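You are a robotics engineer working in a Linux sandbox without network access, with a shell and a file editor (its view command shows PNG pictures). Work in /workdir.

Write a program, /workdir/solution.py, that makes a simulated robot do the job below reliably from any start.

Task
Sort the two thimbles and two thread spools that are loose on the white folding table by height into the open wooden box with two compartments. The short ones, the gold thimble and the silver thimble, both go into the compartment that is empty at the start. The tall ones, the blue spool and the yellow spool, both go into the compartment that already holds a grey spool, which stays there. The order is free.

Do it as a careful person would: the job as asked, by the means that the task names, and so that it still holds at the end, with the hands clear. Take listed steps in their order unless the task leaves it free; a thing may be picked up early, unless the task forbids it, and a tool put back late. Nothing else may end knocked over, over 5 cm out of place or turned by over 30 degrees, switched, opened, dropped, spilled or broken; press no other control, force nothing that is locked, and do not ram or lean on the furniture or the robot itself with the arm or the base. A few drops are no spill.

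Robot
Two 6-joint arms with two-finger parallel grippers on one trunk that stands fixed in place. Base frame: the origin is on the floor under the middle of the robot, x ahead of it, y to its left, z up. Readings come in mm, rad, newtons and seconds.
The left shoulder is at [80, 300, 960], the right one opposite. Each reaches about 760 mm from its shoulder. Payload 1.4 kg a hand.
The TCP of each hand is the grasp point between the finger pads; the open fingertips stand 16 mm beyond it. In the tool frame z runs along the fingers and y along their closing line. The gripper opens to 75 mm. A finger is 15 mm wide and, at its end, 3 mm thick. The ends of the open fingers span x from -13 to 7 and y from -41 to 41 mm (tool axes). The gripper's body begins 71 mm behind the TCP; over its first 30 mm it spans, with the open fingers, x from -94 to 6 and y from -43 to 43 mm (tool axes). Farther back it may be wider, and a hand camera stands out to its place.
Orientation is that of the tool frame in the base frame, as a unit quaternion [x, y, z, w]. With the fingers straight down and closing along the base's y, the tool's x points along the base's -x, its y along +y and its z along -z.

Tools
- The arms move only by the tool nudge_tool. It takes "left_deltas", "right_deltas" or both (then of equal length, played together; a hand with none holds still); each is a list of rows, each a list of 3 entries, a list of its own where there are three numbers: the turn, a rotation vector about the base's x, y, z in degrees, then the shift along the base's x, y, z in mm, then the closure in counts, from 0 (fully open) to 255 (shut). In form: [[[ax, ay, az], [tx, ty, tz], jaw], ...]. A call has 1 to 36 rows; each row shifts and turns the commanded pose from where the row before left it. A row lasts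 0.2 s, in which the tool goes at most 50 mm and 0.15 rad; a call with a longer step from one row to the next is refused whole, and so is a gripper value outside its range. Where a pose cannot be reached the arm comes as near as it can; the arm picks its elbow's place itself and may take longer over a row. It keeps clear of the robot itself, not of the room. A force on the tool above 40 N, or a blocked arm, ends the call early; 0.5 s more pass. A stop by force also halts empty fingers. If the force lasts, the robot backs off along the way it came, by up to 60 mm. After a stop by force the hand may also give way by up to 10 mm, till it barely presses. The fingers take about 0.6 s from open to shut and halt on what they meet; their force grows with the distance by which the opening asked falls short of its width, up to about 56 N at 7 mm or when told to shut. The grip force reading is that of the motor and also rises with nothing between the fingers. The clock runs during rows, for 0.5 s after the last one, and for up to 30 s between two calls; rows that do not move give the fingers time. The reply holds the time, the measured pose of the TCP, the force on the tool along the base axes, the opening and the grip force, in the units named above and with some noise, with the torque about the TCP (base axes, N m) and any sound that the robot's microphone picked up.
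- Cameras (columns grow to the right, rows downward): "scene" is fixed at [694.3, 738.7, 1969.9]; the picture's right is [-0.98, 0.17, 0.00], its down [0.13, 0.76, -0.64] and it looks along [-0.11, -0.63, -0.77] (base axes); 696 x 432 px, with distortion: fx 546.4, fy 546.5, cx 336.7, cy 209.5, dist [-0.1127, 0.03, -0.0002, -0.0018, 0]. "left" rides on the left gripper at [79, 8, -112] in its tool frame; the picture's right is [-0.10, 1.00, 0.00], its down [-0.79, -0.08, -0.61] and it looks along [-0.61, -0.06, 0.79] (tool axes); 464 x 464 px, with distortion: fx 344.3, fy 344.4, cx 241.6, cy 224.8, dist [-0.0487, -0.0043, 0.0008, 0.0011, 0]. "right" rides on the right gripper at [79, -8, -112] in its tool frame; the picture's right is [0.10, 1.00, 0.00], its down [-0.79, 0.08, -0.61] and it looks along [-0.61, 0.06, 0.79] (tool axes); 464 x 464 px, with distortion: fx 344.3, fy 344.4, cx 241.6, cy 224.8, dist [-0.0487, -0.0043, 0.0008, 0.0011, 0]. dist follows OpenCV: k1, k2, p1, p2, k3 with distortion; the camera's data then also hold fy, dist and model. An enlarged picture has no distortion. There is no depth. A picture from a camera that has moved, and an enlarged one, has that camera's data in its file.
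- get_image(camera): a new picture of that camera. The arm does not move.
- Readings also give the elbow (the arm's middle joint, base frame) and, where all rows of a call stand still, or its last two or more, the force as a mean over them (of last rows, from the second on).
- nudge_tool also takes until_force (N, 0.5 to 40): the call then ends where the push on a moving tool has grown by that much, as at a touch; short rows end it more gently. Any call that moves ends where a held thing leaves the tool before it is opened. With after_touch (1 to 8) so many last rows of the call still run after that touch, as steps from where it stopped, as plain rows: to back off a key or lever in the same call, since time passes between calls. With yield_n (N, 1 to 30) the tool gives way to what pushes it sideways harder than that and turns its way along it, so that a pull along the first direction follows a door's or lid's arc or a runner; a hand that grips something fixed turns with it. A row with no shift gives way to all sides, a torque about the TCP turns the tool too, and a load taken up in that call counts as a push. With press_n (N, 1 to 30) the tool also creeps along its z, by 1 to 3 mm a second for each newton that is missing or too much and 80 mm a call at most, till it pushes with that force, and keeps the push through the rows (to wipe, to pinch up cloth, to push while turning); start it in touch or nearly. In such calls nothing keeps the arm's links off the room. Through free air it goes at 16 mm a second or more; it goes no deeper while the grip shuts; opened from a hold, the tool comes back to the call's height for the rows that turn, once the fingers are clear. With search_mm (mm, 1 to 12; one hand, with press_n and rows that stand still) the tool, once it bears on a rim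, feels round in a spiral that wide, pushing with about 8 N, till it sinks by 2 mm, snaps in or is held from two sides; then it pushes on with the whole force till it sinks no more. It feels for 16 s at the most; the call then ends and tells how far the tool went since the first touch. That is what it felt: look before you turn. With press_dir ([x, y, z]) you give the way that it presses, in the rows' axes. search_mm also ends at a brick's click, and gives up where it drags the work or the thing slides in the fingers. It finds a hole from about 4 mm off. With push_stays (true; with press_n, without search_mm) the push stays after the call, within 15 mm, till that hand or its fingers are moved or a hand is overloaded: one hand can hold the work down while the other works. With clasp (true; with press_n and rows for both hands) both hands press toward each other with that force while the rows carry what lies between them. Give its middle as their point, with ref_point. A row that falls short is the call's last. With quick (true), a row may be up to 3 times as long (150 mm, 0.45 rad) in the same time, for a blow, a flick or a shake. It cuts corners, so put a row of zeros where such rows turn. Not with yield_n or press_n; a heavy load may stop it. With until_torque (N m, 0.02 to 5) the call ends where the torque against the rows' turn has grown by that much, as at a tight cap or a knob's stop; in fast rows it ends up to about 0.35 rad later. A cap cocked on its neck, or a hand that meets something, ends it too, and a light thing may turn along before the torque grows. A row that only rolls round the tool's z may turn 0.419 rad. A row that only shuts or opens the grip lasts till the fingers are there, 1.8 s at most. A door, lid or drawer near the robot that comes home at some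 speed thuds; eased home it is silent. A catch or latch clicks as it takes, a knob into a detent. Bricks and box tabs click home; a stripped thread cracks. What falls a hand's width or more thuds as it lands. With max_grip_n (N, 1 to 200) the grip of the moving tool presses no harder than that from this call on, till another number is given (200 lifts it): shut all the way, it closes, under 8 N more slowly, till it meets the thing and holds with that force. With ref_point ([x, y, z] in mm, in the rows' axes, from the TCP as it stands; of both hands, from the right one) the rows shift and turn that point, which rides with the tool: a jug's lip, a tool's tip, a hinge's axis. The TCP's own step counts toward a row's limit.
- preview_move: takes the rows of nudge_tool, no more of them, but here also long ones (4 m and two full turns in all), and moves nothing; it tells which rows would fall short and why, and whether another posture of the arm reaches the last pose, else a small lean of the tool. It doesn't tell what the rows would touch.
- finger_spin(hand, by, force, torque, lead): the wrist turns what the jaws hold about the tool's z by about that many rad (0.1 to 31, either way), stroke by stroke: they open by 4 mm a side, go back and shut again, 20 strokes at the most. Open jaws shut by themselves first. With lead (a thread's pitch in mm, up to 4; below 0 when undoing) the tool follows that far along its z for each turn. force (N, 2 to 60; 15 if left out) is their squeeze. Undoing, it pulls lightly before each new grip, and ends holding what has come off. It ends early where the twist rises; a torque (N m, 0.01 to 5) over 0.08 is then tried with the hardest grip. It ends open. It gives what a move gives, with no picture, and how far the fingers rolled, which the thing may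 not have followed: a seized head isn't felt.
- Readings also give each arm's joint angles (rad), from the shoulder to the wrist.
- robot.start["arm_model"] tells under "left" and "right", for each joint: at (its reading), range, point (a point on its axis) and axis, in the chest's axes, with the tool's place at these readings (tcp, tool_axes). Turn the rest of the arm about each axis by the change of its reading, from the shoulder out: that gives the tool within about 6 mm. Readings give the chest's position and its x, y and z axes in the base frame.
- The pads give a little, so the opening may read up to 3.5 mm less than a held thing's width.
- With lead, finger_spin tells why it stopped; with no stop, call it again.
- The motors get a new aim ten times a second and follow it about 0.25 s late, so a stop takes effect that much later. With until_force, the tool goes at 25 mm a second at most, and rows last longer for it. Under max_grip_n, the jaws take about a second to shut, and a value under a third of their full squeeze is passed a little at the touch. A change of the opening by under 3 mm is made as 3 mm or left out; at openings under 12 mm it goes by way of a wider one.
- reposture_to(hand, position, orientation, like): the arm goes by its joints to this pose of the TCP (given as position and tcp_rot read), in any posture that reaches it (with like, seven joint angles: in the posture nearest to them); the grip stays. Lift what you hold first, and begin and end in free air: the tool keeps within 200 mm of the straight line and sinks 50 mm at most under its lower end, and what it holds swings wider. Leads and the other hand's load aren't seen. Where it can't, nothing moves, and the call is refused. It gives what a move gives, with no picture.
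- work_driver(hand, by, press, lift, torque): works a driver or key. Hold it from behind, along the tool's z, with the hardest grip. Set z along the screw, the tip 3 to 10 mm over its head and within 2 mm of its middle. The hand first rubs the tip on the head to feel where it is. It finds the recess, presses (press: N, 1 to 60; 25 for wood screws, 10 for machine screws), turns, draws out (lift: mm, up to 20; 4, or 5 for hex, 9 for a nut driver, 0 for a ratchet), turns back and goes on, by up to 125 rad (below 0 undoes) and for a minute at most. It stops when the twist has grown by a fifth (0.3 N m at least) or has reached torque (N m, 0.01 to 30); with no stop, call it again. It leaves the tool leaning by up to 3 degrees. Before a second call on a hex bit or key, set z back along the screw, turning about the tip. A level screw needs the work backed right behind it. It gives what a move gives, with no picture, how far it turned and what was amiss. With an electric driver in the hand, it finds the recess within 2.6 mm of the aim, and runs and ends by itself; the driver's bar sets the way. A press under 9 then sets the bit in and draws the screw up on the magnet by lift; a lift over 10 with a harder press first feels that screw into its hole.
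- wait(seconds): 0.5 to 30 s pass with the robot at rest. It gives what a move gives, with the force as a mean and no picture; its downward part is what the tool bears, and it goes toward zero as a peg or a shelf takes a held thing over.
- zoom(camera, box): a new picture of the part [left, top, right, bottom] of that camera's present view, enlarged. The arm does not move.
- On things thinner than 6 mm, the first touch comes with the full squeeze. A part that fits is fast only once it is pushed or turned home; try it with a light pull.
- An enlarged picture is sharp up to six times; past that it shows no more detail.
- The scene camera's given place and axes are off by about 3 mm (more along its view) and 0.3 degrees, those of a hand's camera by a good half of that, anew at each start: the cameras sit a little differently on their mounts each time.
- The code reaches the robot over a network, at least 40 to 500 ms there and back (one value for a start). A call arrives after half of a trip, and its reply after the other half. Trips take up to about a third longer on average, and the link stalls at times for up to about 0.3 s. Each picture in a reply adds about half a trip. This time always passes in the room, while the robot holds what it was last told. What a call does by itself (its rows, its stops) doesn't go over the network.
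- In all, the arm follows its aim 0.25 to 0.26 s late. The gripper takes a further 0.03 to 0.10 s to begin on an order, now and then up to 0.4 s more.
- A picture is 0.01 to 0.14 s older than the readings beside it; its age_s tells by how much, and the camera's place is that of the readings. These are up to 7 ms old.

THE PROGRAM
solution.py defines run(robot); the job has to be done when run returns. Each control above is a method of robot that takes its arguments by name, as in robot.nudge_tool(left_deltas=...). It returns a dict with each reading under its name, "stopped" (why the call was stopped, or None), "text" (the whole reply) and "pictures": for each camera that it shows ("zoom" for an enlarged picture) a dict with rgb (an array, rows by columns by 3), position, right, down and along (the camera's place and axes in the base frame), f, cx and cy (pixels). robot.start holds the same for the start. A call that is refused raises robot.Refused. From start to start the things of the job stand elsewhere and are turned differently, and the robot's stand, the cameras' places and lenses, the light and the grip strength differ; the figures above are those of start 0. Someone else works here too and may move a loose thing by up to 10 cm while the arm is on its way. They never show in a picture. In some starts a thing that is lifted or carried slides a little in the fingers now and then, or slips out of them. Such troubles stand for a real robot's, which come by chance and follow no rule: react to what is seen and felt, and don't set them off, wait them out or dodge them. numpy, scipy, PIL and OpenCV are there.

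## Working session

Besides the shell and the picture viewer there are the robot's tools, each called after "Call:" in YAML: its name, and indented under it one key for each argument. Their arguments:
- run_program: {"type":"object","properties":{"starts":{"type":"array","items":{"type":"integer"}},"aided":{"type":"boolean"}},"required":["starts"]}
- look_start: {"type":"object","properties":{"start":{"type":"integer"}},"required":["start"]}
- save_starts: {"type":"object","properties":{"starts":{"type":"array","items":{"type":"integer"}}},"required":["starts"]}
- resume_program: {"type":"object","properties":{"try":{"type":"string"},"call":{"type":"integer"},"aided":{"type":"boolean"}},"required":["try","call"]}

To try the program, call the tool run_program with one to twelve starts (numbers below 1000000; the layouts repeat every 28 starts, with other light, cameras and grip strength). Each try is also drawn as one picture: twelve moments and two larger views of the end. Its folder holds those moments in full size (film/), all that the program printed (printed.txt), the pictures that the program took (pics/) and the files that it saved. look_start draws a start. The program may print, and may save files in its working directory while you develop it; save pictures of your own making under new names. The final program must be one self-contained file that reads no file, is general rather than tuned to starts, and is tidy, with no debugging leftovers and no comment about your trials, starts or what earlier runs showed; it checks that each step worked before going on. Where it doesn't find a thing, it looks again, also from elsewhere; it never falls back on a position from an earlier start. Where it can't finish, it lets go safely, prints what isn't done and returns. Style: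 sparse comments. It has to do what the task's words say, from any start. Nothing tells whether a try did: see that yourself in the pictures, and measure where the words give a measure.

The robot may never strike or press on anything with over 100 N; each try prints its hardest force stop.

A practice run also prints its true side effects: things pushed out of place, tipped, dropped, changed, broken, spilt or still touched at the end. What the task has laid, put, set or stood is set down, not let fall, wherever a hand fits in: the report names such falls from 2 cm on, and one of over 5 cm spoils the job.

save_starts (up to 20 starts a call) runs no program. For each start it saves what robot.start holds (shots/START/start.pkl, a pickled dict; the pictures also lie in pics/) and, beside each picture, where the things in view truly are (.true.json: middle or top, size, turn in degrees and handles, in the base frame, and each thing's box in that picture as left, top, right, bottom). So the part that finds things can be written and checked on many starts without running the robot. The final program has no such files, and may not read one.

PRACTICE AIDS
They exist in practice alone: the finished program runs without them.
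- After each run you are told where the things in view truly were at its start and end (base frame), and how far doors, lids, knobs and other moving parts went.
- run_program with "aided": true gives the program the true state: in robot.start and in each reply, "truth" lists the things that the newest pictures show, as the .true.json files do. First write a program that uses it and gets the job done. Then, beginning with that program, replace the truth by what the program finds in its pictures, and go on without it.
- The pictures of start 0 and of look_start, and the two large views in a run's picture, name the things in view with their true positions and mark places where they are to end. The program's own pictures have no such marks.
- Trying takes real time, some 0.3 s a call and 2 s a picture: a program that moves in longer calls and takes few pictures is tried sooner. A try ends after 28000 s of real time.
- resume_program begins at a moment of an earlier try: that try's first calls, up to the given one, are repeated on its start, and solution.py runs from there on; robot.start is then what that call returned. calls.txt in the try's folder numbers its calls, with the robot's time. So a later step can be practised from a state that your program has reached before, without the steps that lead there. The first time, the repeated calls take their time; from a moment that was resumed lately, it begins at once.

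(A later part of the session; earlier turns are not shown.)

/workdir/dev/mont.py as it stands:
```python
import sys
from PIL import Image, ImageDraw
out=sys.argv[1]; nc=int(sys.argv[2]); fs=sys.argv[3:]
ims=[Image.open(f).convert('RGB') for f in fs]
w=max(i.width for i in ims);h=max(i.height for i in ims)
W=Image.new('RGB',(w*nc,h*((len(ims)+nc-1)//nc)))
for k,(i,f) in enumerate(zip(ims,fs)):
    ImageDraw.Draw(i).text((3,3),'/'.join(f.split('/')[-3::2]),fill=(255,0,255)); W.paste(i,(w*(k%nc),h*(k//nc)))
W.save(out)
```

View /workdir/dev/m0.png

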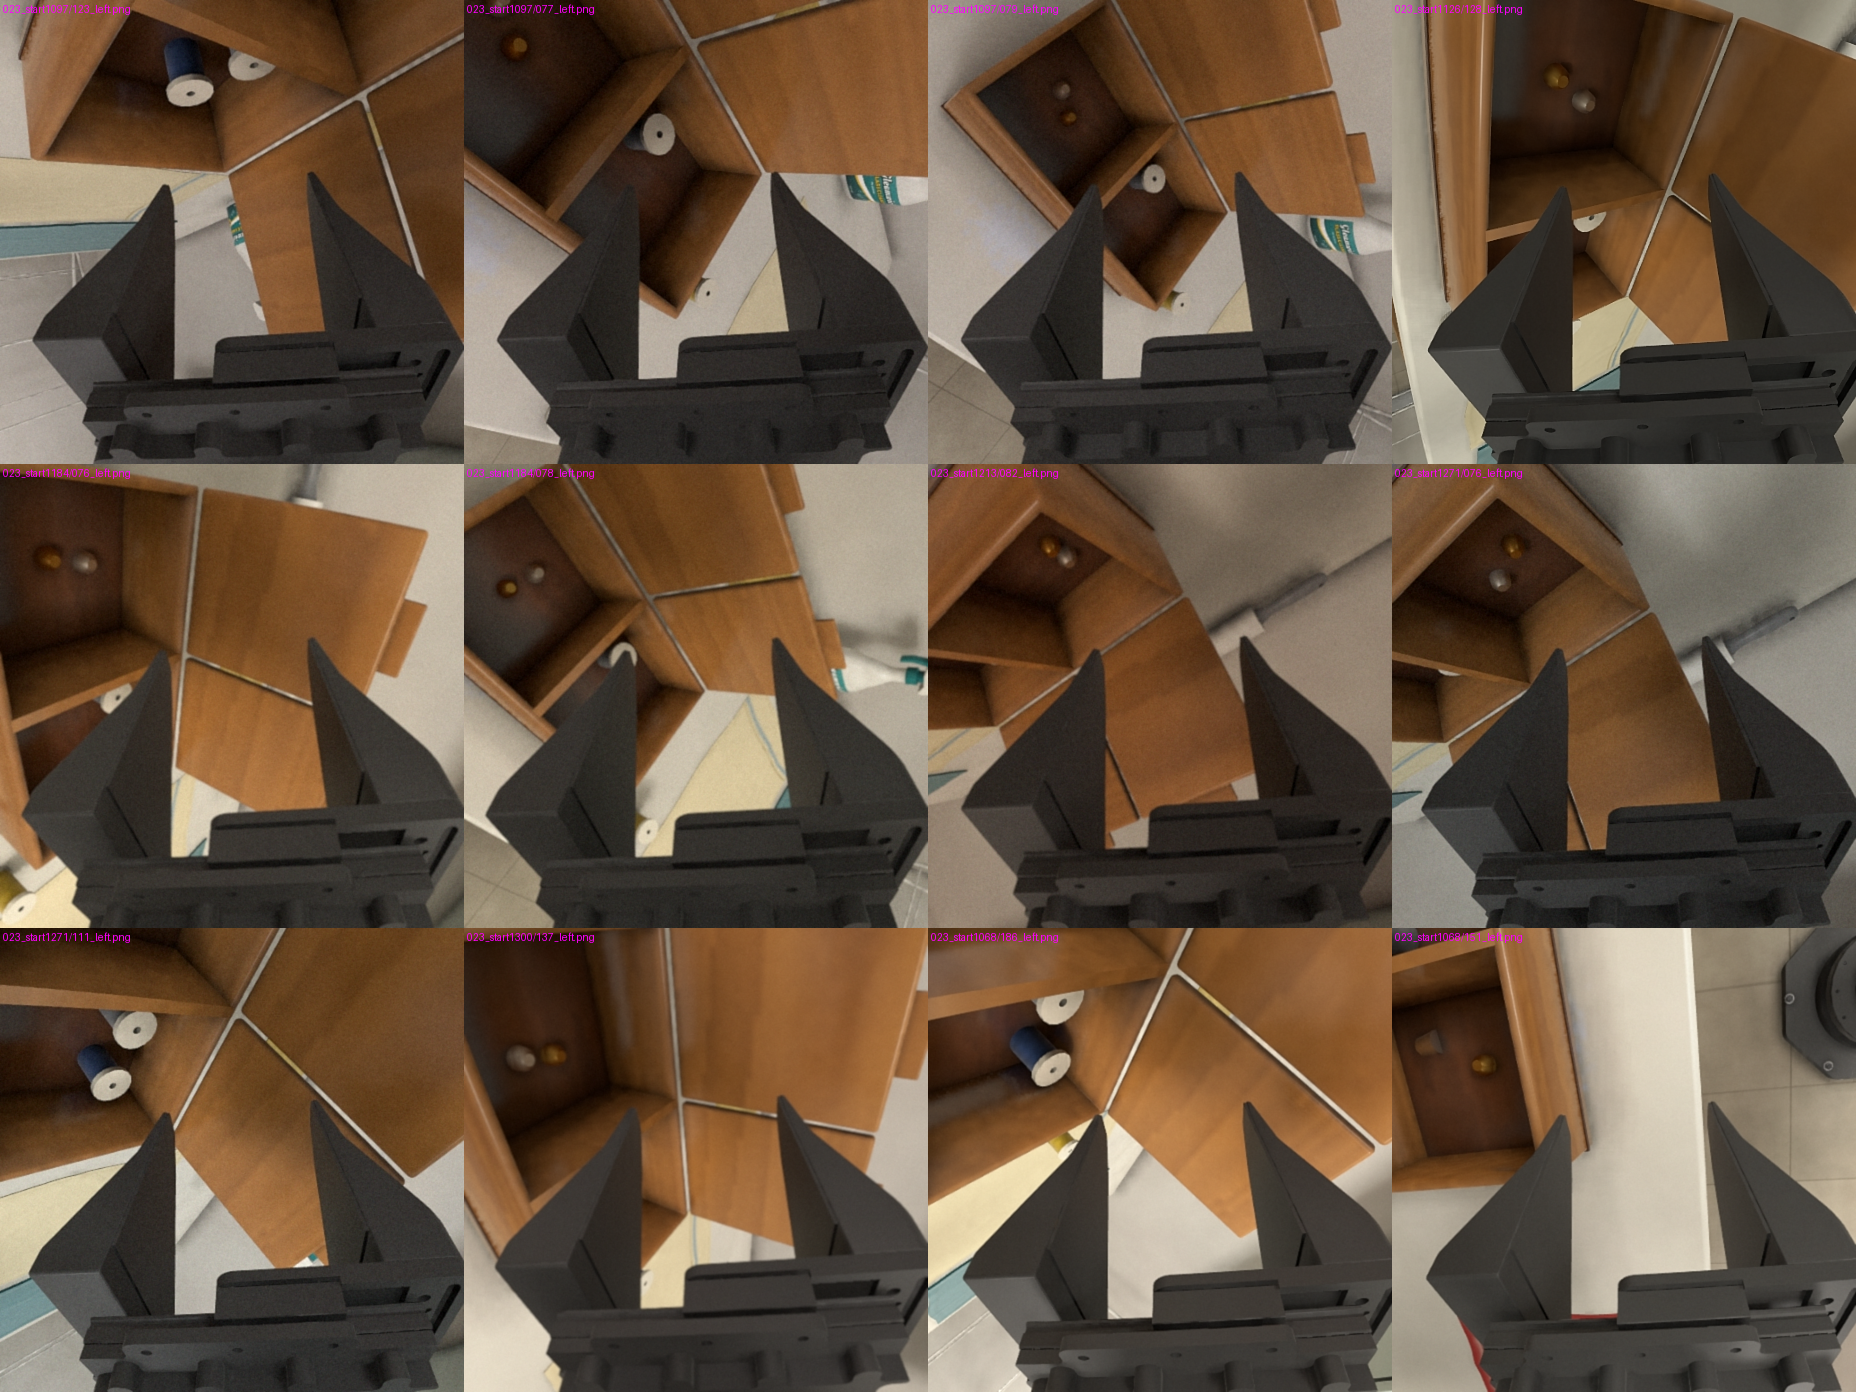

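Call:
run_program:
  starts: [2031,2060,2090,2122,2153,2157,2187,2225,2257,2291,2323,2350]

```text
start 2031: the program ran to its end; ended at 359 s after 155 calls; force stops 0; side effects: none; picture: runs/024_start2031/film.png
truly, at the start (base frame, mm): thimble middle [617.0, 284.0, 851.0], turned 150.0 degrees; mending box left half top [700.0, 169.0, 846.0], turned 90.0 degrees; thread spool middle [596.0, -55.0, 862.0], turned 175.0 degrees; mending box right half top [700.0, 41.0, 846.0], turned 90.0 degrees; thimble middle [535.0, 214.0, 851.0], turned 147.0 degrees; thread spool middle [680.0, -150.0, 862.0], turned -26.0 degrees; bandanna middle [635.0, 442.0, 841.0], its own corners [[743.0, 347.0, 841.0], [732.0, 544.0, 841.0], [534.0, 533.0, 841.0], [545.0, 336.0, 841.0]], 100% lying open; pillow slip middle [717.0, -370.0, 841.0], its own corners [[901.0, -509.0, 841.0], [903.0, -246.0, 841.0], [541.0, -237.0, 841.0], [538.0, -500.0, 843.0]], 100% lying open; mending box middle [700.0, 105.0, 882.0], turned -90.0 degrees; folding table odd sock drawer middle [685.0, -500.0, 734.0], slid to 0.0 (shut 0.0, open 320.0); folding table clothespin drawer middle [685.0, 500.0, 734.0], slid to 0.0 (shut 0.0, open 320.0); thread spool middle [733.0, 64.0, 868.0], turned -93.0 degrees; mending box left lid middle [785.0, 171.0, 1002.0], turned to 94.0 degrees (shut 0.0, open 94.0); folding table mending drawer middle [685.0, 0.0, 734.0], slid to 0.0 (shut 0.0, open 320.0)
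truly, at the end (base frame, mm): thimble middle [713.0, 152.0, 857.0], turned 126.0 degrees; mending box left half top [702.0, 167.0, 846.0], turned 89.0 degrees; thread spool middle [697.0, 44.0, 868.0], turned 171.0 degrees; mending box right half top [699.0, 39.0, 846.0], turned 89.0 degrees; thread spool middle [655.0, 23.0, 868.0], turned -19.0 degrees; bandanna middle [635.0, 442.0, 841.0], its own corners [[743.0, 347.0, 841.0], [732.0, 544.0, 841.0], [534.0, 533.0, 841.0], [545.0, 336.0, 841.0]], 100% lying open
truly, parts that move: folding table odd sock drawer slides from 0 (shut) to 320 (open) mm: 0 at the start, 0 to 0 on the way, 0 at the end; folding table clothespin drawer slides from 0 (shut) to 320 (open) mm: 0 at the start, 0 to 0 on the way, 0 at the end; mending box left lid turns from 0 (shut) to 94 (open) degrees: 94 at the start, 94 to 94 on the way, 94 at the end; folding table mending drawer slides from 0 (shut) to 320 (open) mm: 0 at the start, 0 to 0 on the way, 0 at the end; mending box right lid turns from 0 (shut) to 94 (open) degrees: 94 at the start, 94 to 94 on the way, 94 at the end; spray bottle trigger turns from 0 (shut) to 20 (open) degrees: -0 at the start, -0 to -0 on the way, -0 at the end

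start 2060: the program ran to its end; ended at 236 s after 100 calls; force stops 0; side effects: none; picture: runs/024_start2060/film.png
truly, at the start (base frame, mm): thimble middle [557.0, 233.0, 851.0], turned -165.0 degrees; mending box left half top [646.0, 114.0, 846.0], turned 90.0 degrees; thread spool middle [499.0, 33.0, 862.0], turned 25.0 degrees; mending box right half top [646.0, -14.0, 846.0], turned 90.0 degrees; thimble middle [539.0, 86.0, 851.0], turned -47.0 degrees; thread spool middle [623.0, -198.0, 862.0], turned 110.0 degrees; bandanna middle [635.0, 442.0, 841.0], its own corners [[743.0, 347.0, 841.0], [732.0, 544.0, 841.0], [534.0, 533.0, 841.0], [545.0, 336.0, 841.0]], 100% lying open; pillow slip middle [717.0, -370.0, 841.0], its own corners [[901.0, -509.0, 841.0], [903.0, -246.0, 841.0], [541.0, -237.0, 841.0], [538.0, -500.0, 843.0]], 100% lying open; mending box middle [646.0, 50.0, 882.0], turned -90.0 degrees; folding table odd sock drawer middle [685.0, -500.0, 734.0], slid to 0.0 (shut 0.0, open 320.0); folding table clothespin drawer middle [685.0, 500.0, 734.0], slid to 0.0 (shut 0.0, open 320.0); mending box left lid middle [731.0, 116.0, 1002.0], turned to 94.0 degrees (shut 0.0, open 94.0); thread spool middle [679.0, 9.0, 868.0], turned -93.0 degrees; folding table mending drawer middle [685.0, 0.0, 734.0], slid to 0.0 (shut 0.0, open 320.0)
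truly, at the end (base frame, mm): thimble middle [640.0, 105.0, 857.0], turned -160.0 degrees; mending box left half top [646.0, 114.0, 846.0], turned 90.0 degrees; thread spool middle [679.0, -39.0, 868.0], turned 33.0 degrees; mending box right half top [646.0, -14.0, 846.0], turned 90.0 degrees; thimble middle [664.0, 99.0, 857.0], turned -44.0 degrees; thread spool middle [644.0, -21.0, 868.0], turned 105.0 degrees; bandanna middle [635.0, 442.0, 841.0], its own corners [[743.0, 347.0, 841.0], [732.0, 544.0, 841.0], [534.0, 533.0, 841.0], [545.0, 336.0, 841.0]], 100% lying open
truly, parts that move: folding table odd sock drawer slides from 0 (shut) to 320 (open) mm: 0 at the start, 0 to 0 on the way, 0 at the end; folding table clothespin drawer slides from 0 (shut) to 320 (open) mm: 0 at the start, 0 to 0 on the way, 0 at the end; mending box left lid turns from 0 (shut) to 94 (open) degrees: 94 at the start, 94 to 94 on the way, 94 at the end; folding table mending drawer slides from 0 (shut) to 320 (open) mm: 0 at the start, 0 to 0 on the way, 0 at the end; mending box right lid turns from 0 (shut) to 94 (open) degrees: 94 at the start, 94 to 94 on the way, 94 at the end

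start 2090: the program ran to its end; ended at 330 s after 140 calls; force stops 0; side effects: none; picture: runs/024_start2090/film.png
truly, at the start (base frame, mm): thimble middle [630.0, 199.0, 851.0], turned -116.0 degrees; thread spool middle [579.0, -108.0, 862.0], turned 10.0 degrees; thimble middle [512.0, 39.0, 851.0], turned 4.0 degrees; thread spool middle [732.0, -234.0, 862.0], turned 37.0 degrees; bandanna middle [635.0, 392.0, 841.0], its own corners [[743.0, 297.0, 841.0], [732.0, 494.0, 841.0], [534.0, 483.0, 841.0], [545.0, 286.0, 841.0]], 100% lying open; pillow slip middle [717.0, -420.0, 841.0], its own corners [[901.0, -559.0, 841.0], [903.0, -296.0, 841.0], [541.0, -287.0, 841.0], [538.0, -550.0, 843.0]], 100% lying open; folding table clothespin drawer middle [685.0, 450.0, 734.0], slid to 0.0 (shut 0.0, open 320.0); folding table mending drawer middle [685.0, -50.0, 734.0], slid to 0.0 (shut 0.0, open 320.0); folding table odd sock drawer middle [685.0, -550.0, 734.0], slid to 0.0 (shut 0.0, open 320.0); washcloth middle [636.0, 632.0, 843.0], its own corners [[747.0, 518.0, 843.0], [752.0, 736.0, 843.0], [533.0, 742.0, 843.0], [527.0, 524.0, 844.0]], 100% lying open
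truly, at the end (base frame, mm): thimble middle [778.0, 51.0, 857.0], turned -117.0 degrees; thread spool middle [776.0, -94.0, 868.0], turned -14.0 degrees; thimble middle [805.0, 45.0, 857.0], turned 17.0 degrees; thread spool middle [724.0, -58.0, 868.0], turned -4.0 degrees; bandanna middle [635.0, 392.0, 841.0], its own corners [[743.0, 297.0, 841.0], [732.0, 494.0, 841.0], [534.0, 483.0, 841.0], [545.0, 286.0, 841.0]], 100% lying open
truly, parts that move: folding table clothespin drawer slides from 0 (shut) to 320 (open) mm: 0 at the start, 0 to 0 on the way, 0 at the end; folding table mending drawer slides from 0 (shut) to 320 (open) mm: 0 at the start, 0 to 0 on the way, 0 at the end; folding table odd sock drawer slides from 0 (shut) to 320 (open) mm: 0 at the start, 0 to 0 on the way, 0 at the end; mending box left lid turns from 0 (shut) to 94 (open) degrees: 94 at the start, 93.7 to 94 on the way, 93.7 at the end; mending box right lid turns from 0 (shut) to 94 (open) degrees: 94 at the start, 93.7 to 94 on the way, 93.7 at the end; spray bottle trigger turns from 0 (shut) to 20 (open) degrees: -0 at the start, -0 to -0 on the way, -0 at the end

start 2122: the program ran to its end; ended at 448 s after 189 calls; force stops 0; side effects: none; picture: runs/024_start2122/film.png
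truly, at the start (base frame, mm): thimble middle [670.0, 210.0, 851.0], turned 12.0 degrees; mending box left half top [782.0, 114.0, 846.0], turned 90.0 degrees; thread spool middle [586.0, -32.0, 862.0], turned -100.0 degrees; mending box right half top [782.0, -14.0, 846.0], turned 90.0 degrees; thimble middle [525.0, 161.0, 851.0], turned -141.0 degrees; thread spool middle [668.0, -87.0, 862.0], turned -40.0 degrees; bandanna middle [635.0, 442.0, 841.0], its own corners [[743.0, 347.0, 841.0], [732.0, 544.0, 841.0], [534.0, 533.0, 841.0], [545.0, 336.0, 841.0]], 100% lying open; pillow slip middle [717.0, -370.0, 841.0], its own corners [[901.0, -509.0, 841.0], [903.0, -246.0, 841.0], [541.0, -237.0, 841.0], [538.0, -500.0, 843.0]], 100% lying open; folding table clothespin drawer middle [685.0, 500.0, 734.0], slid to 0.0 (shut 0.0, open 320.0); folding table odd sock drawer middle [685.0, -500.0, 734.0], slid to 0.0 (shut 0.0, open 320.0); folding table mending drawer middle [685.0, 0.0, 734.0], slid to 0.0 (shut 0.0, open 320.0)
truly, at the end (base frame, mm): thimble middle [795.0, 105.0, 857.0], turned 25.0 degrees; mending box left half top [789.0, 117.0, 846.0], turned 91.0 degrees; thread spool middle [810.0, -34.0, 868.0], turned -110.0 degrees; mending box right half top [790.0, -11.0, 846.0], turned 91.0 degrees; thimble middle [819.0, 131.0, 857.0], turned -115.0 degrees; thread spool middle [766.0, -2.0, 868.0], turned -16.0 degrees; bandanna middle [635.0, 442.0, 841.0], its own corners [[743.0, 347.0, 841.0], [732.0, 544.0, 841.0], [534.0, 533.0, 841.0], [545.0, 336.0, 841.0]], 100% lying open
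truly, parts that move: folding table clothespin drawer slides from 0 (shut) to 320 (open) mm: 0 at the start, 0 to 0 on the way, 0 at the end; folding table odd sock drawer slides from 0 (shut) to 320 (open) mm: 0 at the start, 0 to 0 on the way, 0 at the end; folding table mending drawer slides from 0 (shut) to 320 (open) mm: 0 at the start, 0 to 0 on the way, 0 at the end; mending box left lid turns from 0 (shut) to 94 (open) degrees: 94 at the start, 93.9 to 94 on the way, 94 at the end; mending box right lid turns from 0 (shut) to 94 (open) degrees: 94 at the start, 93.9 to 94 on the way, 94 at the end
Trouble: the gold thimble is not where it was
Trouble: the yellow spool is not where it was
Trouble: the yellow spool is not where it was
Trouble: the yellow spool is not where it was

start 2153: the program ran to its end; ended at 357 s after 159 calls; force stops 0; side effects: none; picture: runs/024_start2153/film.png
truly, at the start (base frame, mm): thimble middle [767.0, 387.0, 851.0], turned -153.0 degrees; mending box left half top [802.0, 214.0, 846.0], turned 90.0 degrees; thread spool middle [604.0, 65.0, 862.0], turned -42.0 degrees; thimble middle [556.0, 238.0, 851.0], turned -148.0 degrees; thread spool middle [709.0, -37.0, 862.0], turned -98.0 degrees; pillow slip middle [717.0, -270.0, 841.0], its own corners [[901.0, -409.0, 841.0], [903.0, -146.0, 841.0], [541.0, -137.0, 841.0], [538.0, -400.0, 843.0]], 100% lying open; folding table odd sock drawer middle [685.0, -400.0, 734.0], slid to 0.0 (shut 0.0, open 320.0); bandanna middle [635.0, 542.0, 841.0], its own corners [[743.0, 447.0, 841.0], [732.0, 644.0, 841.0], [534.0, 633.0, 841.0], [545.0, 436.0, 841.0]], 100% lying open; folding table mending drawer middle [685.0, 100.0, 734.0], slid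 to 0.0 (shut 0.0, open 320.0); mending box middle [802.0, 150.0, 882.0], turned -90.0 degrees; folding table clothespin drawer middle [685.0, 600.0, 734.0], slid to 0.0 (shut 0.0, open 320.0); hand towel middle [757.0, -560.0, 843.0], its own corners [[971.0, -708.0, 843.0], [974.0, -428.0, 844.0], [551.0, -419.0, 843.0], [549.0, -699.0, 844.0]], 100% lying open
truly, at the end (base frame, mm): thimble middle [809.0, 195.0, 857.0], turned -152.0 degrees; mending box left half top [802.0, 215.0, 846.0], turned 91.0 degrees; thread spool middle [822.0, 64.0, 868.0], turned -77.0 degrees; thimble middle [823.0, 232.0, 857.0], turned -111.0 degrees; thread spool middle [782.0, 91.0, 868.0], turned -87.0 degrees
truly, parts that move: folding table odd sock drawer slides from 0 (shut) to 320 (open) mm: 0 at the start, 0 to 0 on the way, 0 at the end; folding table mending drawer slides from 0 (shut) to 320 (open) mm: 0 at the start, 0 to 0 on the way, 0 at the end; folding table clothespin drawer slides from 0 (shut) to 320 (open) mm: 0 at the start, 0 to 0 on the way, 0 at the end; mending box left lid turns from 0 (shut) to 94 (open) degrees: 94 at the start, 94 to 94 on the way, 94 at the end; mending box right lid turns from 0 (shut) to 94 (open) degrees: 94 at the start, 94 to 94 on the way, 94 at the end; spray bottle trigger turns from 0 (shut) to 20 (open) degrees: -0 at the start, -0 to -0 on the way, -0 at the end

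start 2157: the program ran to its end; ended at 370 s after 155 calls; force stops 0; side effects: none; picture: runs/024_start2157/film.png
truly, at the start (base frame, mm): thimble middle [627.0, 209.0, 851.0], turned 96.0 degrees; mending box left half top [700.0, 112.0, 846.0], turned 90.0 degrees; thread spool middle [577.0, -68.0, 862.0], turned -39.0 degrees; mending box right half top [700.0, -16.0, 846.0], turned 90.0 degrees; thimble middle [493.0, 138.0, 851.0], turned 97.0 degrees; thread spool middle [658.0, -117.0, 862.0], turned 38.0 degrees; bandanna middle [635.0, 392.0, 841.0], its own corners [[743.0, 297.0, 841.0], [732.0, 494.0, 841.0], [534.0, 483.0, 841.0], [545.0, 286.0, 841.0]], 100% lying open; pillow slip middle [717.0, -420.0, 841.0], its own corners [[901.0, -559.0, 841.0], [903.0, -296.0, 841.0], [541.0, -287.0, 841.0], [538.0, -550.0, 843.0]], 100% lying open; folding table clothespin drawer middle [685.0, 450.0, 734.0], slid to 0.0 (shut 0.0, open 320.0); mending box middle [700.0, 48.0, 882.0], turned -90.0 degrees; folding table mending drawer middle [685.0, -50.0, 734.0], slid to 0.0 (shut 0.0, open 320.0); folding table odd sock drawer middle [685.0, -550.0, 734.0], slid to 0.0 (shut 0.0, open 320.0); washcloth middle [636.0, 632.0, 843.0], its own corners [[747.0, 518.0, 843.0], [752.0, 736.0, 843.0], [533.0, 742.0, 843.0], [527.0, 524.0, 844.0]], 100% lying open; mending box left lid middle [785.0, 114.0, 1002.0], turned to 94.0 degrees (shut 0.0, open 94.0); thread spool middle [733.0, 7.0, 868.0], turned -93.0 degrees
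truly, at the end (base frame, mm): thimble middle [708.0, 99.0, 857.0], turned 152.0 degrees; mending box left half top [705.0, 103.0, 846.0], turned 89.0 degrees; thread spool middle [743.0, -59.0, 868.0], turned -17.0 degrees; mending box right half top [703.0, -25.0, 846.0], turned 89.0 degrees; thimble middle [730.0, 86.0, 857.0], turned 86.0 degrees; thread spool middle [707.0, -20.0, 868.0], turned -12.0 degrees; bandanna middle [635.0, 392.0, 841.0], its own corners [[743.0, 297.0, 841.0], [732.0, 494.0, 841.0], [534.0, 483.0, 841.0], [545.0, 286.0, 841.0]], 100% lying open
truly, parts that move: folding table clothespin drawer slides from 0 (shut) to 320 (open) mm: 0 at the start, 0 to 0 on the way, 0 at the end; folding table mending drawer slides from 0 (shut) to 320 (open) mm: 0 at the start, 0 to 0 on the way, 0 at the end; folding table odd sock drawer slides from 0 (shut) to 320 (open) mm: 0 at the start, 0 to 0 on the way, 0 at the end; mending box left lid turns from 0 (shut) to 94 (open) degrees: 94 at the start, 93.7 to 94 on the way, 93.7 at the end; mending box right lid turns from 0 (shut) to 94 (open) degrees: 94 at the start, 93.7 to 94 on the way, 93.7 at the end

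start 2187: the program ran to its end; ended at 473 s after 180 calls; force stops 0; side effects: none; picture: runs/024_start2187/film.png
truly, at the start (base frame, mm): thimble middle [638.0, 264.0, 851.0], turned 79.0 degrees; thread spool middle [575.0, -30.0, 862.0], turned 68.0 degrees; mending box right half top [767.0, -14.0, 846.0], turned 90.0 degrees; thimble middle [609.0, 82.0, 851.0], turned -91.0 degrees; thread spool middle [746.0, -136.0, 862.0], turned -147.0 degrees; bandanna middle [635.0, 442.0, 841.0], its own corners [[743.0, 347.0, 841.0], [732.0, 544.0, 841.0], [534.0, 533.0, 841.0], [545.0, 336.0, 841.0]], 100% lying open; pillow slip middle [717.0, -370.0, 841.0], its own corners [[901.0, -509.0, 841.0], [903.0, -246.0, 841.0], [541.0, -237.0, 841.0], [538.0, -500.0, 843.0]], 100% lying open; folding table odd sock drawer middle [685.0, -500.0, 734.0], slid to 0.0 (shut 0.0, open 320.0); folding table clothespin drawer middle [685.0, 500.0, 734.0], slid to 0.0 (shut 0.0, open 320.0); folding table mending drawer middle [685.0, 0.0, 734.0], slid to 0.0 (shut 0.0, open 320.0); mending box middle [767.0, 50.0, 882.0], turned -90.0 degrees
truly, at the end (base frame, mm): thimble middle [713.0, 100.0, 854.0], turned 106.0 degrees; thread spool middle [784.0, -55.0, 868.0], turned 19.0 degrees; mending box right half top [750.0, -29.0, 846.0], turned 87.0 degrees; thimble middle [768.0, 83.0, 857.0], turned -94.0 degrees; thread spool middle [736.0, -34.0, 868.0], turned 178.0 degrees; bandanna middle [635.0, 442.0, 841.0], its own corners [[743.0, 347.0, 841.0], [732.0, 544.0, 841.0], [534.0, 533.0, 841.0], [545.0, 336.0, 841.0]], 100% lying open
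truly, parts that move: folding table odd sock drawer slides from 0 (shut) to 320 (open) mm: 0 at the start, 0 to 0 on the way, 0 at the end; folding table clothespin drawer slides from 0 (shut) to 320 (open) mm: 0 at the start, 0 to 0 on the way, 0 at the end; folding table mending drawer slides from 0 (shut) to 320 (open) mm: 0 at the start, 0 to 0 on the way, 0 at the end; mending box left lid turns from 0 (shut) to 94 (open) degrees: 94 at the start, 92.4 to 94 on the way, 92.4 at the end; mending box right lid turns from 0 (shut) to 94 (open) degrees: 94 at the start, 92.4 to 94 on the way, 92.4 at the end; spray bottle trigger turns from 0 (shut) to 20 (open) degrees: -0 at the start, -0 to -0 on the way, -0 at the end

start 2225: the program ran to its end; ended at 396 s after 179 calls; force stops 0; side effects: none; picture: runs/024_start2225/film.png
truly, at the start (base frame, mm): thimble middle [761.0, 289.0, 851.0], turned 5.0 degrees; mending box left half top [777.0, 164.0, 846.0], turned 90.0 degrees; thread spool middle [625.0, 39.0, 862.0], turned 13.0 degrees; mending box right half top [777.0, 36.0, 846.0], turned 90.0 degrees; thimble middle [650.0, 185.0, 851.0], turned -107.0 degrees; thread spool middle [685.0, -116.0, 862.0], turned 50.0 degrees; bandanna middle [635.0, 492.0, 841.0], its own corners [[743.0, 397.0, 841.0], [732.0, 594.0, 841.0], [534.0, 583.0, 841.0], [545.0, 386.0, 841.0]], 100% lying open; pillow slip middle [717.0, -320.0, 841.0], its own corners [[901.0, -459.0, 841.0], [903.0, -196.0, 841.0], [541.0, -187.0, 841.0], [538.0, -450.0, 843.0]], 100% lying open; folding table odd sock drawer middle [685.0, -450.0, 734.0], slid to 0.0 (shut 0.0, open 320.0); folding table clothespin drawer middle [685.0, 550.0, 734.0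], slid to 0.0 (shut 0.0, open 320.0); folding table mending drawer middle [685.0, 50.0, 734.0], slid to 0.0 (shut 0.0, open 320.0); mending box middle [777.0, 100.0, 882.0], turned -90.0 degrees
truly, at the end (base frame, mm): thimble middle [783.0, 157.0, 857.0], turned 10.0 degrees; mending box left half top [780.0, 149.0, 846.0], turned 86.0 degrees; thread spool middle [797.0, -15.0, 868.0], turned 18.0 degrees; mending box right half top [772.0, 22.0, 846.0], turned 86.0 degrees; thimble middle [796.0, 132.0, 857.0], turned -123.0 degrees; thread spool middle [762.0, 10.0, 868.0], turned 9.0 degrees; bandanna middle [634.0, 492.0, 841.0], its own corners [[740.0, 395.0, 841.0], [733.0, 592.0, 841.0], [534.0, 585.0, 841.0], [542.0, 388.0, 841.0]], 100% lying open
truly, parts that move: folding table odd sock drawer slides from 0 (shut) to 320 (open) mm: 0 at the start, 0 to 0 on the way, 0 at the end; folding table clothespin drawer slides from 0 (shut) to 320 (open) mm: 0 at the start, 0 to 0 on the way, 0 at the end; folding table mending drawer slides from 0 (shut) to 320 (open) mm: 0 at the start, 0 to 0 on the way, 0 at the end; mending box left lid turns from 0 (shut) to 94 (open) degrees: 94 at the start, 92.7 to 94 on the way, 92.8 at the end; mending box right lid turns from 0 (shut) to 94 (open) degrees: 94 at the start, 93 to 94 on the way, 93.1 at the end; spray bottle trigger turns from 0 (shut) to 20 (open) degrees: -0 at the start, -0 to -0 on the way, -0 at the end

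start 2257: the program ran to its end; ended at 419 s after 180 calls; force stops 0; side effects: none; picture: runs/024_start2257/film.png
truly, at the start (base frame, mm): thimble middle [730.0, 336.0, 851.0], turned -37.0 degrees; mending box left half top [750.0, 214.0, 846.0], turned 90.0 degrees; thread spool middle [570.0, 83.0, 862.0], turned -50.0 degrees; mending box right half top [750.0, 86.0, 846.0], turned 90.0 degrees; thimble middle [591.0, 218.0, 851.0], turned -15.0 degrees; thread spool middle [715.0, -57.0, 862.0], turned -179.0 degrees; bandanna middle [685.0, 492.0, 841.0], its own corners [[793.0, 397.0, 841.0], [782.0, 594.0, 841.0], [584.0, 583.0, 841.0], [595.0, 386.0, 841.0]], 100% lying open; pillow slip middle [767.0, -320.0, 841.0], its own corners [[951.0, -459.0, 841.0], [953.0, -196.0, 841.0], [591.0, -187.0, 841.0], [588.0, -450.0, 843.0]], 100% lying open; mending box middle [750.0, 150.0, 882.0], turned -90.0 degrees; folding table odd sock drawer middle [735.0, -450.0, 734.0], slid to 0.0 (shut 0.0, open 320.0); thread spool middle [783.0, 109.0, 868.0], turned -93.0 degrees; folding table mending drawer middle [735.0, 50.0, 734.0], slid to 0.0 (shut 0.0, open 320.0)
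truly, at the end (base frame, mm): thimble middle [752.0, 203.0, 857.0], turned -37.0 degrees; mending box left half top [758.0, 201.0, 846.0], turned 87.0 degrees; thread spool middle [800.0, 38.0, 868.0], turned -53.0 degrees; mending box right half top [751.0, 73.0, 846.0], turned 87.0 degrees; thimble middle [782.0, 180.0, 857.0], turned -16.0 degrees; thread spool middle [740.0, 65.0, 868.0], turned 163.0 degrees
truly, parts that move: folding table odd sock drawer slides from 0 (shut) to 320 (open) mm: 0 at the start, 0 to 0 on the way, 0 at the end; folding table mending drawer slides from 0 (shut) to 320 (open) mm: 0 at the start, 0 to 0 on the way, 0 at the end; mending box left lid turns from 0 (shut) to 94 (open) degrees: 94 at the start, 92.9 to 94 on the way, 93.1 at the end; mending box right lid turns from 0 (shut) to 94 (open) degrees: 94 at the start, 92.9 to 94 on the way, 93.1 at the end; folding table clothespin drawer slides from 0 (shut) to 320 (open) mm: 0 at the start, 0 to 0 on the way, 0 at the end; spray bottle trigger turns from 0 (shut) to 20 (open) degrees: -0 at the start, -0 to -0 on the way, -0 at the end

start 2291: the program ran to its end; ended at 319 s after 150 calls; force stops 0; side effects: none; picture: runs/024_start2291/film.png
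truly, at the start (base frame, mm): thimble middle [564.0, 222.0, 851.0], turned 177.0 degrees; thread spool middle [533.0, -108.0, 862.0], turned -13.0 degrees; thimble middle [505.0, 136.0, 851.0], turned 150.0 degrees; thread spool middle [631.0, -231.0, 862.0], turned -5.0 degrees; bandanna middle [635.0, 392.0, 841.0], its own corners [[743.0, 297.0, 841.0], [732.0, 494.0, 841.0], [534.0, 483.0, 841.0], [545.0, 286.0, 841.0]], 100% lying open; pillow slip middle [717.0, -420.0, 841.0], its own corners [[901.0, -559.0, 841.0], [903.0, -296.0, 841.0], [541.0, -287.0, 841.0], [538.0, -550.0, 843.0]], 100% lying open; folding table clothespin drawer middle [685.0, 450.0, 734.0], slid to 0.0 (shut 0.0, open 320.0); mending box middle [700.0, 45.0, 882.0], turned -90.0 degrees; washcloth middle [636.0, 632.0, 843.0], its own corners [[747.0, 518.0, 843.0], [752.0, 736.0, 843.0], [533.0, 742.0, 843.0], [527.0, 524.0, 844.0]], 100% lying open; folding table odd sock drawer middle [685.0, -550.0, 734.0], slid to 0.0 (shut 0.0, open 320.0); folding table mending drawer middle [685.0, -50.0, 734.0], slid to 0.0 (shut 0.0, open 320.0); mending box left lid middle [785.0, 111.0, 1002.0], turned to 94.0 degrees (shut 0.0, open 94.0)
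truly, at the end (base frame, mm): thimble middle [689.0, 103.0, 857.0], turned 175.0 degrees; thread spool middle [699.0, -43.0, 868.0], turned -38.0 degrees; thread spool middle [662.0, -42.0, 868.0], turned -26.0 degrees; bandanna middle [635.0, 392.0, 841.0], its own corners [[743.0, 297.0, 841.0], [732.0, 494.0, 841.0], [534.0, 483.0, 841.0], [545.0, 286.0, 841.0]], 100% lying open
truly, parts that move: folding table clothespin drawer slides from 0 (shut) to 320 (open) mm: 0 at the start, 0 to 0 on the way, 0 at the end; folding table odd sock drawer slides from 0 (shut) to 320 (open) mm: 0 at the start, 0 to 0 on the way, 0 at the end; folding table mending drawer slides from 0 (shut) to 320 (open) mm: 0 at the start, 0 to 0 on the way, 0 at the end; mending box left lid turns from 0 (shut) to 94 (open) degrees: 94 at the start, 93.8 to 94 on the way, 93.8 at the end; mending box right lid turns from 0 (shut) to 94 (open) degrees: 94 at the start, 93.8 to 94 on the way, 93.8 at the end

start 2323: the program ran to its end; ended at 209 s after 97 calls; force stops 0; side effects: none; picture: runs/024_start2323/film.png
truly, at the start (base frame, mm): thimble middle [608.0, 325.0, 851.0], turned 59.0 degrees; thread spool middle [531.0, 59.0, 862.0], turned 24.0 degrees; thimble middle [542.0, 192.0, 851.0], turned 126.0 degrees; thread spool middle [588.0, -161.0, 862.0], turned -45.0 degrees; bandanna middle [635.0, 492.0, 841.0], its own corners [[743.0, 397.0, 841.0], [732.0, 594.0, 841.0], [534.0, 583.0, 841.0], [545.0, 386.0, 841.0]], 100% lying open; pillow slip middle [717.0, -320.0, 841.0], its own corners [[901.0, -459.0, 841.0], [903.0, -196.0, 841.0], [541.0, -187.0, 841.0], [538.0, -450.0, 843.0]], 100% lying open; mending box middle [662.0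, 100.0, 882.0], turned -90.0 degrees; folding table odd sock drawer middle [685.0, -450.0, 734.0], slid to 0.0 (shut 0.0, open 320.0); thread spool middle [695.0, 59.0, 868.0], turned -93.0 degrees; mending box left lid middle [747.0, 166.0, 1002.0], turned to 94.0 degrees (shut 0.0, open 94.0); folding table mending drawer middle [685.0, 50.0, 734.0], slid to 0.0 (shut 0.0, open 320.0); folding table clothespin drawer middle [685.0, 550.0, 734.0], slid to 0.0 (shut 0.0, open 320.0)
truly, at the end (base frame, mm): thimble middle [653.0, 154.0, 857.0], turned 58.0 degrees; thread spool middle [687.0, 8.0, 868.0], turned 23.0 degrees; mending box right half top [662.0, 36.0, 846.0], turned 90.0 degrees; thimble middle [685.0, 149.0, 857.0], turned 133.0 degrees; thread spool middle [645.0, 43.0, 868.0], turned 0.0 degrees; bandanna middle [635.0, 492.0, 841.0], its own corners [[743.0, 397.0, 841.0], [732.0, 594.0, 841.0], [534.0, 583.0, 841.0], [545.0, 386.0, 841.0]], 100% lying open
truly, parts that move: folding table odd sock drawer slides from 0 (shut) to 320 (open) mm: 0 at the start, 0 to 0 on the way, 0 at the end; mending box left lid turns from 0 (shut) to 94 (open) degrees: 94 at the start, 94 to 94 on the way, 94 at the end; folding table mending drawer slides from 0 (shut) to 320 (open) mm: 0 at the start, 0 to 0 on the way, 0 at the end; folding table clothespin drawer slides from 0 (shut) to 320 (open) mm: 0 at the start, 0 to 0 on the way, 0 at the end; mending box right lid turns from 0 (shut) to 94 (open) degrees: 94 at the start, 94 to 94 on the way, 94 at the end

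start 2350: the program ran to its end; ended at 220 s after 106 calls; force stops 0; side effects: none; picture: runs/024_start2350/film.png
truly, at the start (base frame, mm): thimble middle [590.0, 288.0, 851.0], turned -80.0 degrees; mending box left half top [641.0, 114.0, 846.0], turned 90.0 degrees; thread spool middle [514.0, -51.0, 862.0], turned 6.0 degrees; mending box right half top [641.0, -14.0, 846.0], turned 90.0 degrees; thimble middle [529.0, 189.0, 851.0], turned 87.0 degrees; thread spool middle [577.0, -163.0, 862.0], turned -50.0 degrees; bandanna middle [635.0, 442.0, 841.0], its own corners [[743.0, 347.0, 841.0], [732.0, 544.0, 841.0], [534.0, 533.0, 841.0], [545.0, 336.0, 841.0]], 100% lying open; pillow slip middle [717.0, -370.0, 841.0], its own corners [[901.0, -509.0, 841.0], [903.0, -246.0, 841.0], [541.0, -237.0, 841.0], [538.0, -500.0, 843.0]], 100% lying open; mending box middle [641.0, 50.0, 882.0], turned -90.0 degrees; folding table odd sock drawer middle [685.0, -500.0, 734.0], slid to 0.0 (shut 0.0, open 320.0); folding table clothespin drawer middle [685.0, 500.0, 734.0], slid to 0.0 (shut 0.0, open 320.0); mending box left lid middle [726.0, 116.0, 1002.0], turned to 94.0 degrees (shut 0.0, open 94.0); thread spool middle [674.0, 9.0, 868.0], turned -93.0 degrees; folding table mending drawer middle [685.0, 0.0, 734.0], slid to 0.0 (shut 0.0, open 320.0); mending box right lid middle [726.0, -16.0, 1002.0], turned to 94.0 degrees (shut 0.0, open 94.0)
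truly, at the end (base frame, mm): thimble middle [639.0, 103.0, 857.0], turned -81.0 degrees; mending box left half top [641.0, 114.0, 846.0], turned 90.0 degrees; thread spool middle [676.0, -44.0, 868.0], turned 4.0 degrees; mending box right half top [641.0, -14.0, 846.0], turned 90.0 degrees; thimble middle [665.0, 97.0, 857.0], turned 89.0 degrees; thread spool middle [630.0, -10.0, 868.0], turned -54.0 degrees; bandanna middle [635.0, 442.0, 841.0], its own corners [[743.0, 347.0, 841.0], [732.0, 544.0, 841.0], [534.0, 533.0, 841.0], [545.0, 336.0, 841.0]], 100% lying open
truly, parts that move: folding table odd sock drawer slides from 0 (shut) to 320 (open) mm: 0 at the start, 0 to 0 on the way, 0 at the end; folding table clothespin drawer slides from 0 (shut) to 320 (open) mm: 0 at the start, 0 to 0 on the way, 0 at the end; mending box left lid turns from 0 (shut) to 94 (open) degrees: 94 at the start, 94 to 94 on the way, 94 at the end; folding table mending drawer slides from 0 (shut) to 320 (open) mm: 0 at the start, 0 to 0 on the way, 0 at the end; mending box right lid turns from 0 (shut) to 94 (open) degrees: 94 at the start, 94 to 94 on the way, 94 at the end
```

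```bash
cd /workdir/dev; for s in 2031 2291 2187 2122; do echo $s; ls ../runs/024_start$s/pics/*.png | xargs -n1 basename | tr '\n' ' '; echo; done; cmp ../solution.py ../runs/024_start2122/solution.py && cmp ../solution.py ../runs/023_start1008/solution.py && echo same; cat ../runs/024_start2122/printed.txt
```

```text
2031
000_left.png 000_right.png 000_scene.png 003_scene.png 007_left.png 010_left.png 014_right.png 016_right.png 020_zoom.png 021_zoom.png 022_zoom.png 023_scene.png 026_right.png 030_right.png 032_right.png 051_left.png 066_scene.png 067_zoom.png 070_left.png 073_left.png 079_left.png 090_left.png 093_left.png 095_left.png 101_left.png 111_left.png 116_right.png 118_right.png 124_right.png 138_right.png 142_right.png 144_right.png 153_right.png 154_zoom.png 163_right.png 165_right.png 167_right.png 172_left.png 185_scene.png 186_zoom.png 
2291
000_left.png 000_right.png 000_scene.png 003_scene.png 007_left.png 009_left.png 013_right.png 016_right.png 018_zoom.png 019_zoom.png 021_zoom.png 022_scene.png 026_right.png 028_right.png 047_left.png 063_scene.png 064_zoom.png 067_left.png 070_left.png 076_left.png 089_left.png 093_left.png 096_left.png 102_left.png 114_left.png 118_right.png 121_right.png 126_right.png 127_zoom.png 137_right.png 140_right.png 143_right.png 149_right.png 150_zoom.png 159_right.png 164_left.png 179_scene.png 180_zoom.png 
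2187
000_left.png 000_right.png 000_scene.png 004_scene.png 008_left.png 010_left.png 014_right.png 017_right.png 020_zoom.png 021_zoom.png 022_zoom.png 023_scene.png 027_left.png 030_left.png 046_right.png 051_right.png 053_right.png 070_left.png 087_scene.png 088_zoom.png 091_left.png 093_left.png 100_left.png 110_left.png 114_left.png 117_left.png 123_left.png 124_zoom.png 134_left.png 138_left.png 142_left.png 153_scene.png 154_zoom.png 157_right.png 159_right.png 165_right.png 166_zoom.png 175_right.png 178_right.png 180_right.png 186_right.png 187_zoom.png 196_right.png 200_left.png 215_scene.png 216_zoom.png 
2122
000_left.png 000_right.png 000_scene.png 003_scene.png 007_left.png 009_left.png 013_right.png 016_right.png 018_right.png 021_zoom.png 022_zoom.png 023_zoom.png 024_scene.png 028_left.png 031_left.png 036_left.png 038_left.png 054_left.png 056_left.png 061_zoom.png 065_left.png 068_zoom.png 069_zoom.png 070_zoom.png 074_left.png 076_left.png 080_right.png 083_right.png 085_right.png 090_left.png 107_scene.png 108_zoom.png 111_left.png 113_left.png 119_left.png 120_zoom.png 129_left.png 133_left.png 135_left.png 141_left.png 142_zoom.png 155_left.png 159_right.png 164_left.png 167_left.png 172_left.png 181_left.png 185_left.png 187_left.png 193_left.png 194_zoom.png 204_left.png 208_left.png 223_scene.png 224_zoom.png 
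same
Trouble: the gold thimble is not where it was
Trouble: the yellow spool is not where it was
Trouble: the yellow spool is not where it was
Trouble: the yellow spool is not where it was
```

View /workdir/runs/024_start2122/film.png

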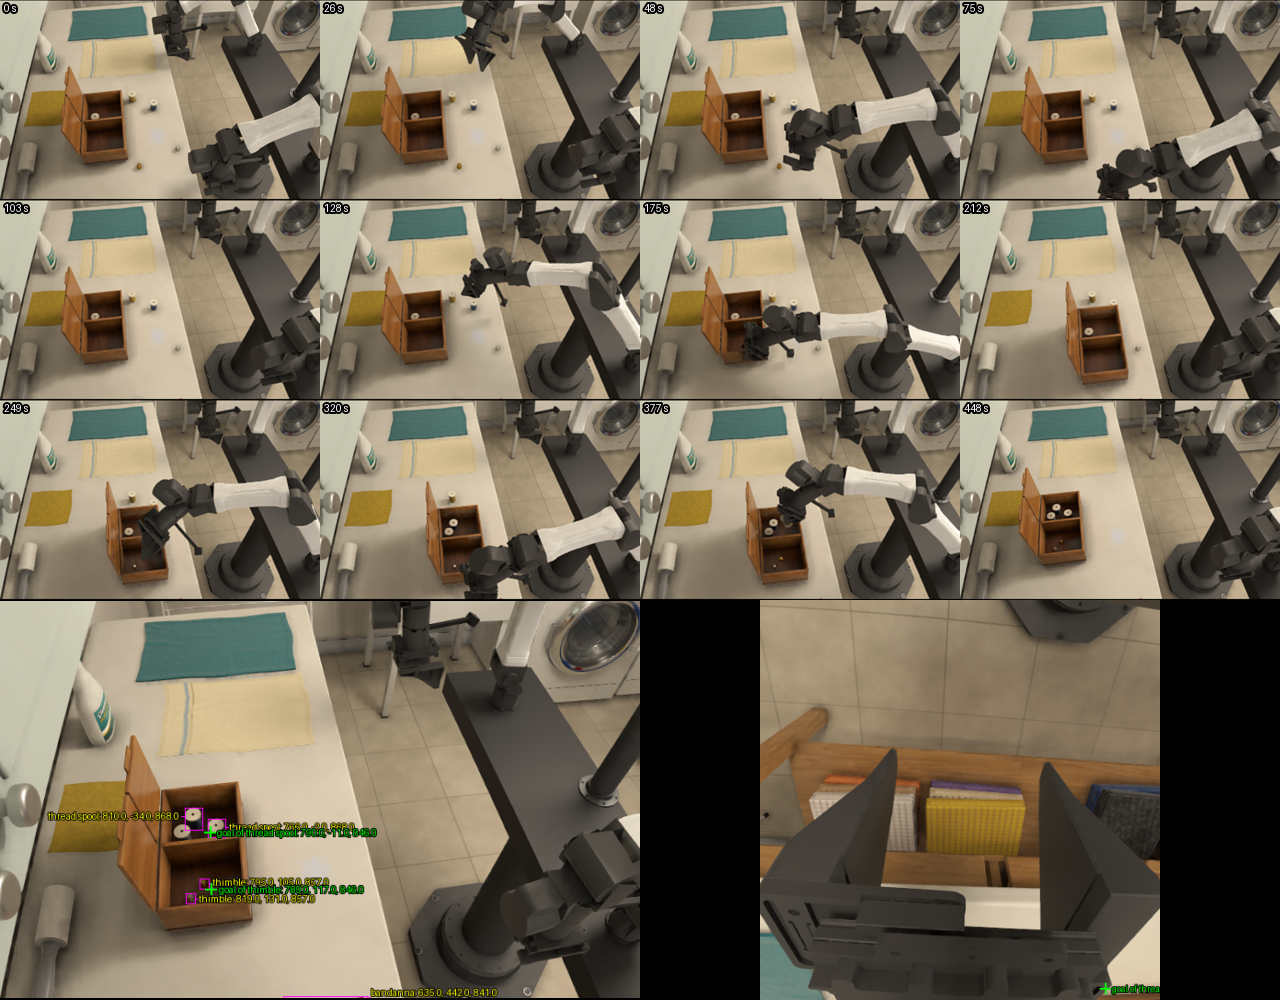

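```bash
cd /workdir/dev; R=../runs/024_start; python mont.py m0.png 4 ${R}2031/pics/111_left.png ${R}2291/pics/114_left.png ${R}2187/pics/110_left.png ${R}2187/pics/134_left.png ${R}2122/pics/155_left.png ${R}2122/pics/159_right.png ${R}2122/pics/164_left.png ${R}2122/pics/167_left.png ${R}2122/pics/172_left.png ${R}2122/pics/181_left.png ${R}2122/pics/185_left.png ${R}2122/pics/187_left.png; sed -n 150,192p ${R}2122/calls.txt | cut -c1-150
```

```text
150 350.9 s get_image
151 357.4 s nudge_tool
152 358.6 s nudge_tool
153 358.6 s get_image
154 361.9 s nudge_tool
155 362.0 s get_image
156 366.1 s nudge_tool
157 367.0 s nudge_tool
158 369.8 s nudge_tool
159 372.0 s nudge_tool
160 375.1 s nudge_tool
161 375.2 s get_image
162 375.3 s zoom
163 377.4 s nudge_tool
164 378.3 s nudge_tool
165 381.0 s nudge_tool
166 382.8 s nudge_tool
167 384.0 s nudge_tool
168 387.1 s nudge_tool
169 388.3 s nudge_tool
170 396.4 s nudge_tool
171 396.5 s get_image
172 404.1 s nudge_tool
173 406.6 s nudge_tool
174 406.6 s get_image
175 409.7 s nudge_tool
176 410.7 s nudge_tool
177 412.7 s nudge_tool
178 420.5 s nudge_tool
179 428.3 s nudge_tool
180 434.0 s nudge_tool
181 435.0 s nudge_tool
182 436.0 s nudge_tool
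183 437.0 s nudge_tool
184 437.9 s nudge_tool
185 439.5 s nudge_tool
186 442.3 s nudge_tool
187 447.7 s nudge_tool
188 447.8 s get_image
189 447.9 s zoom
```

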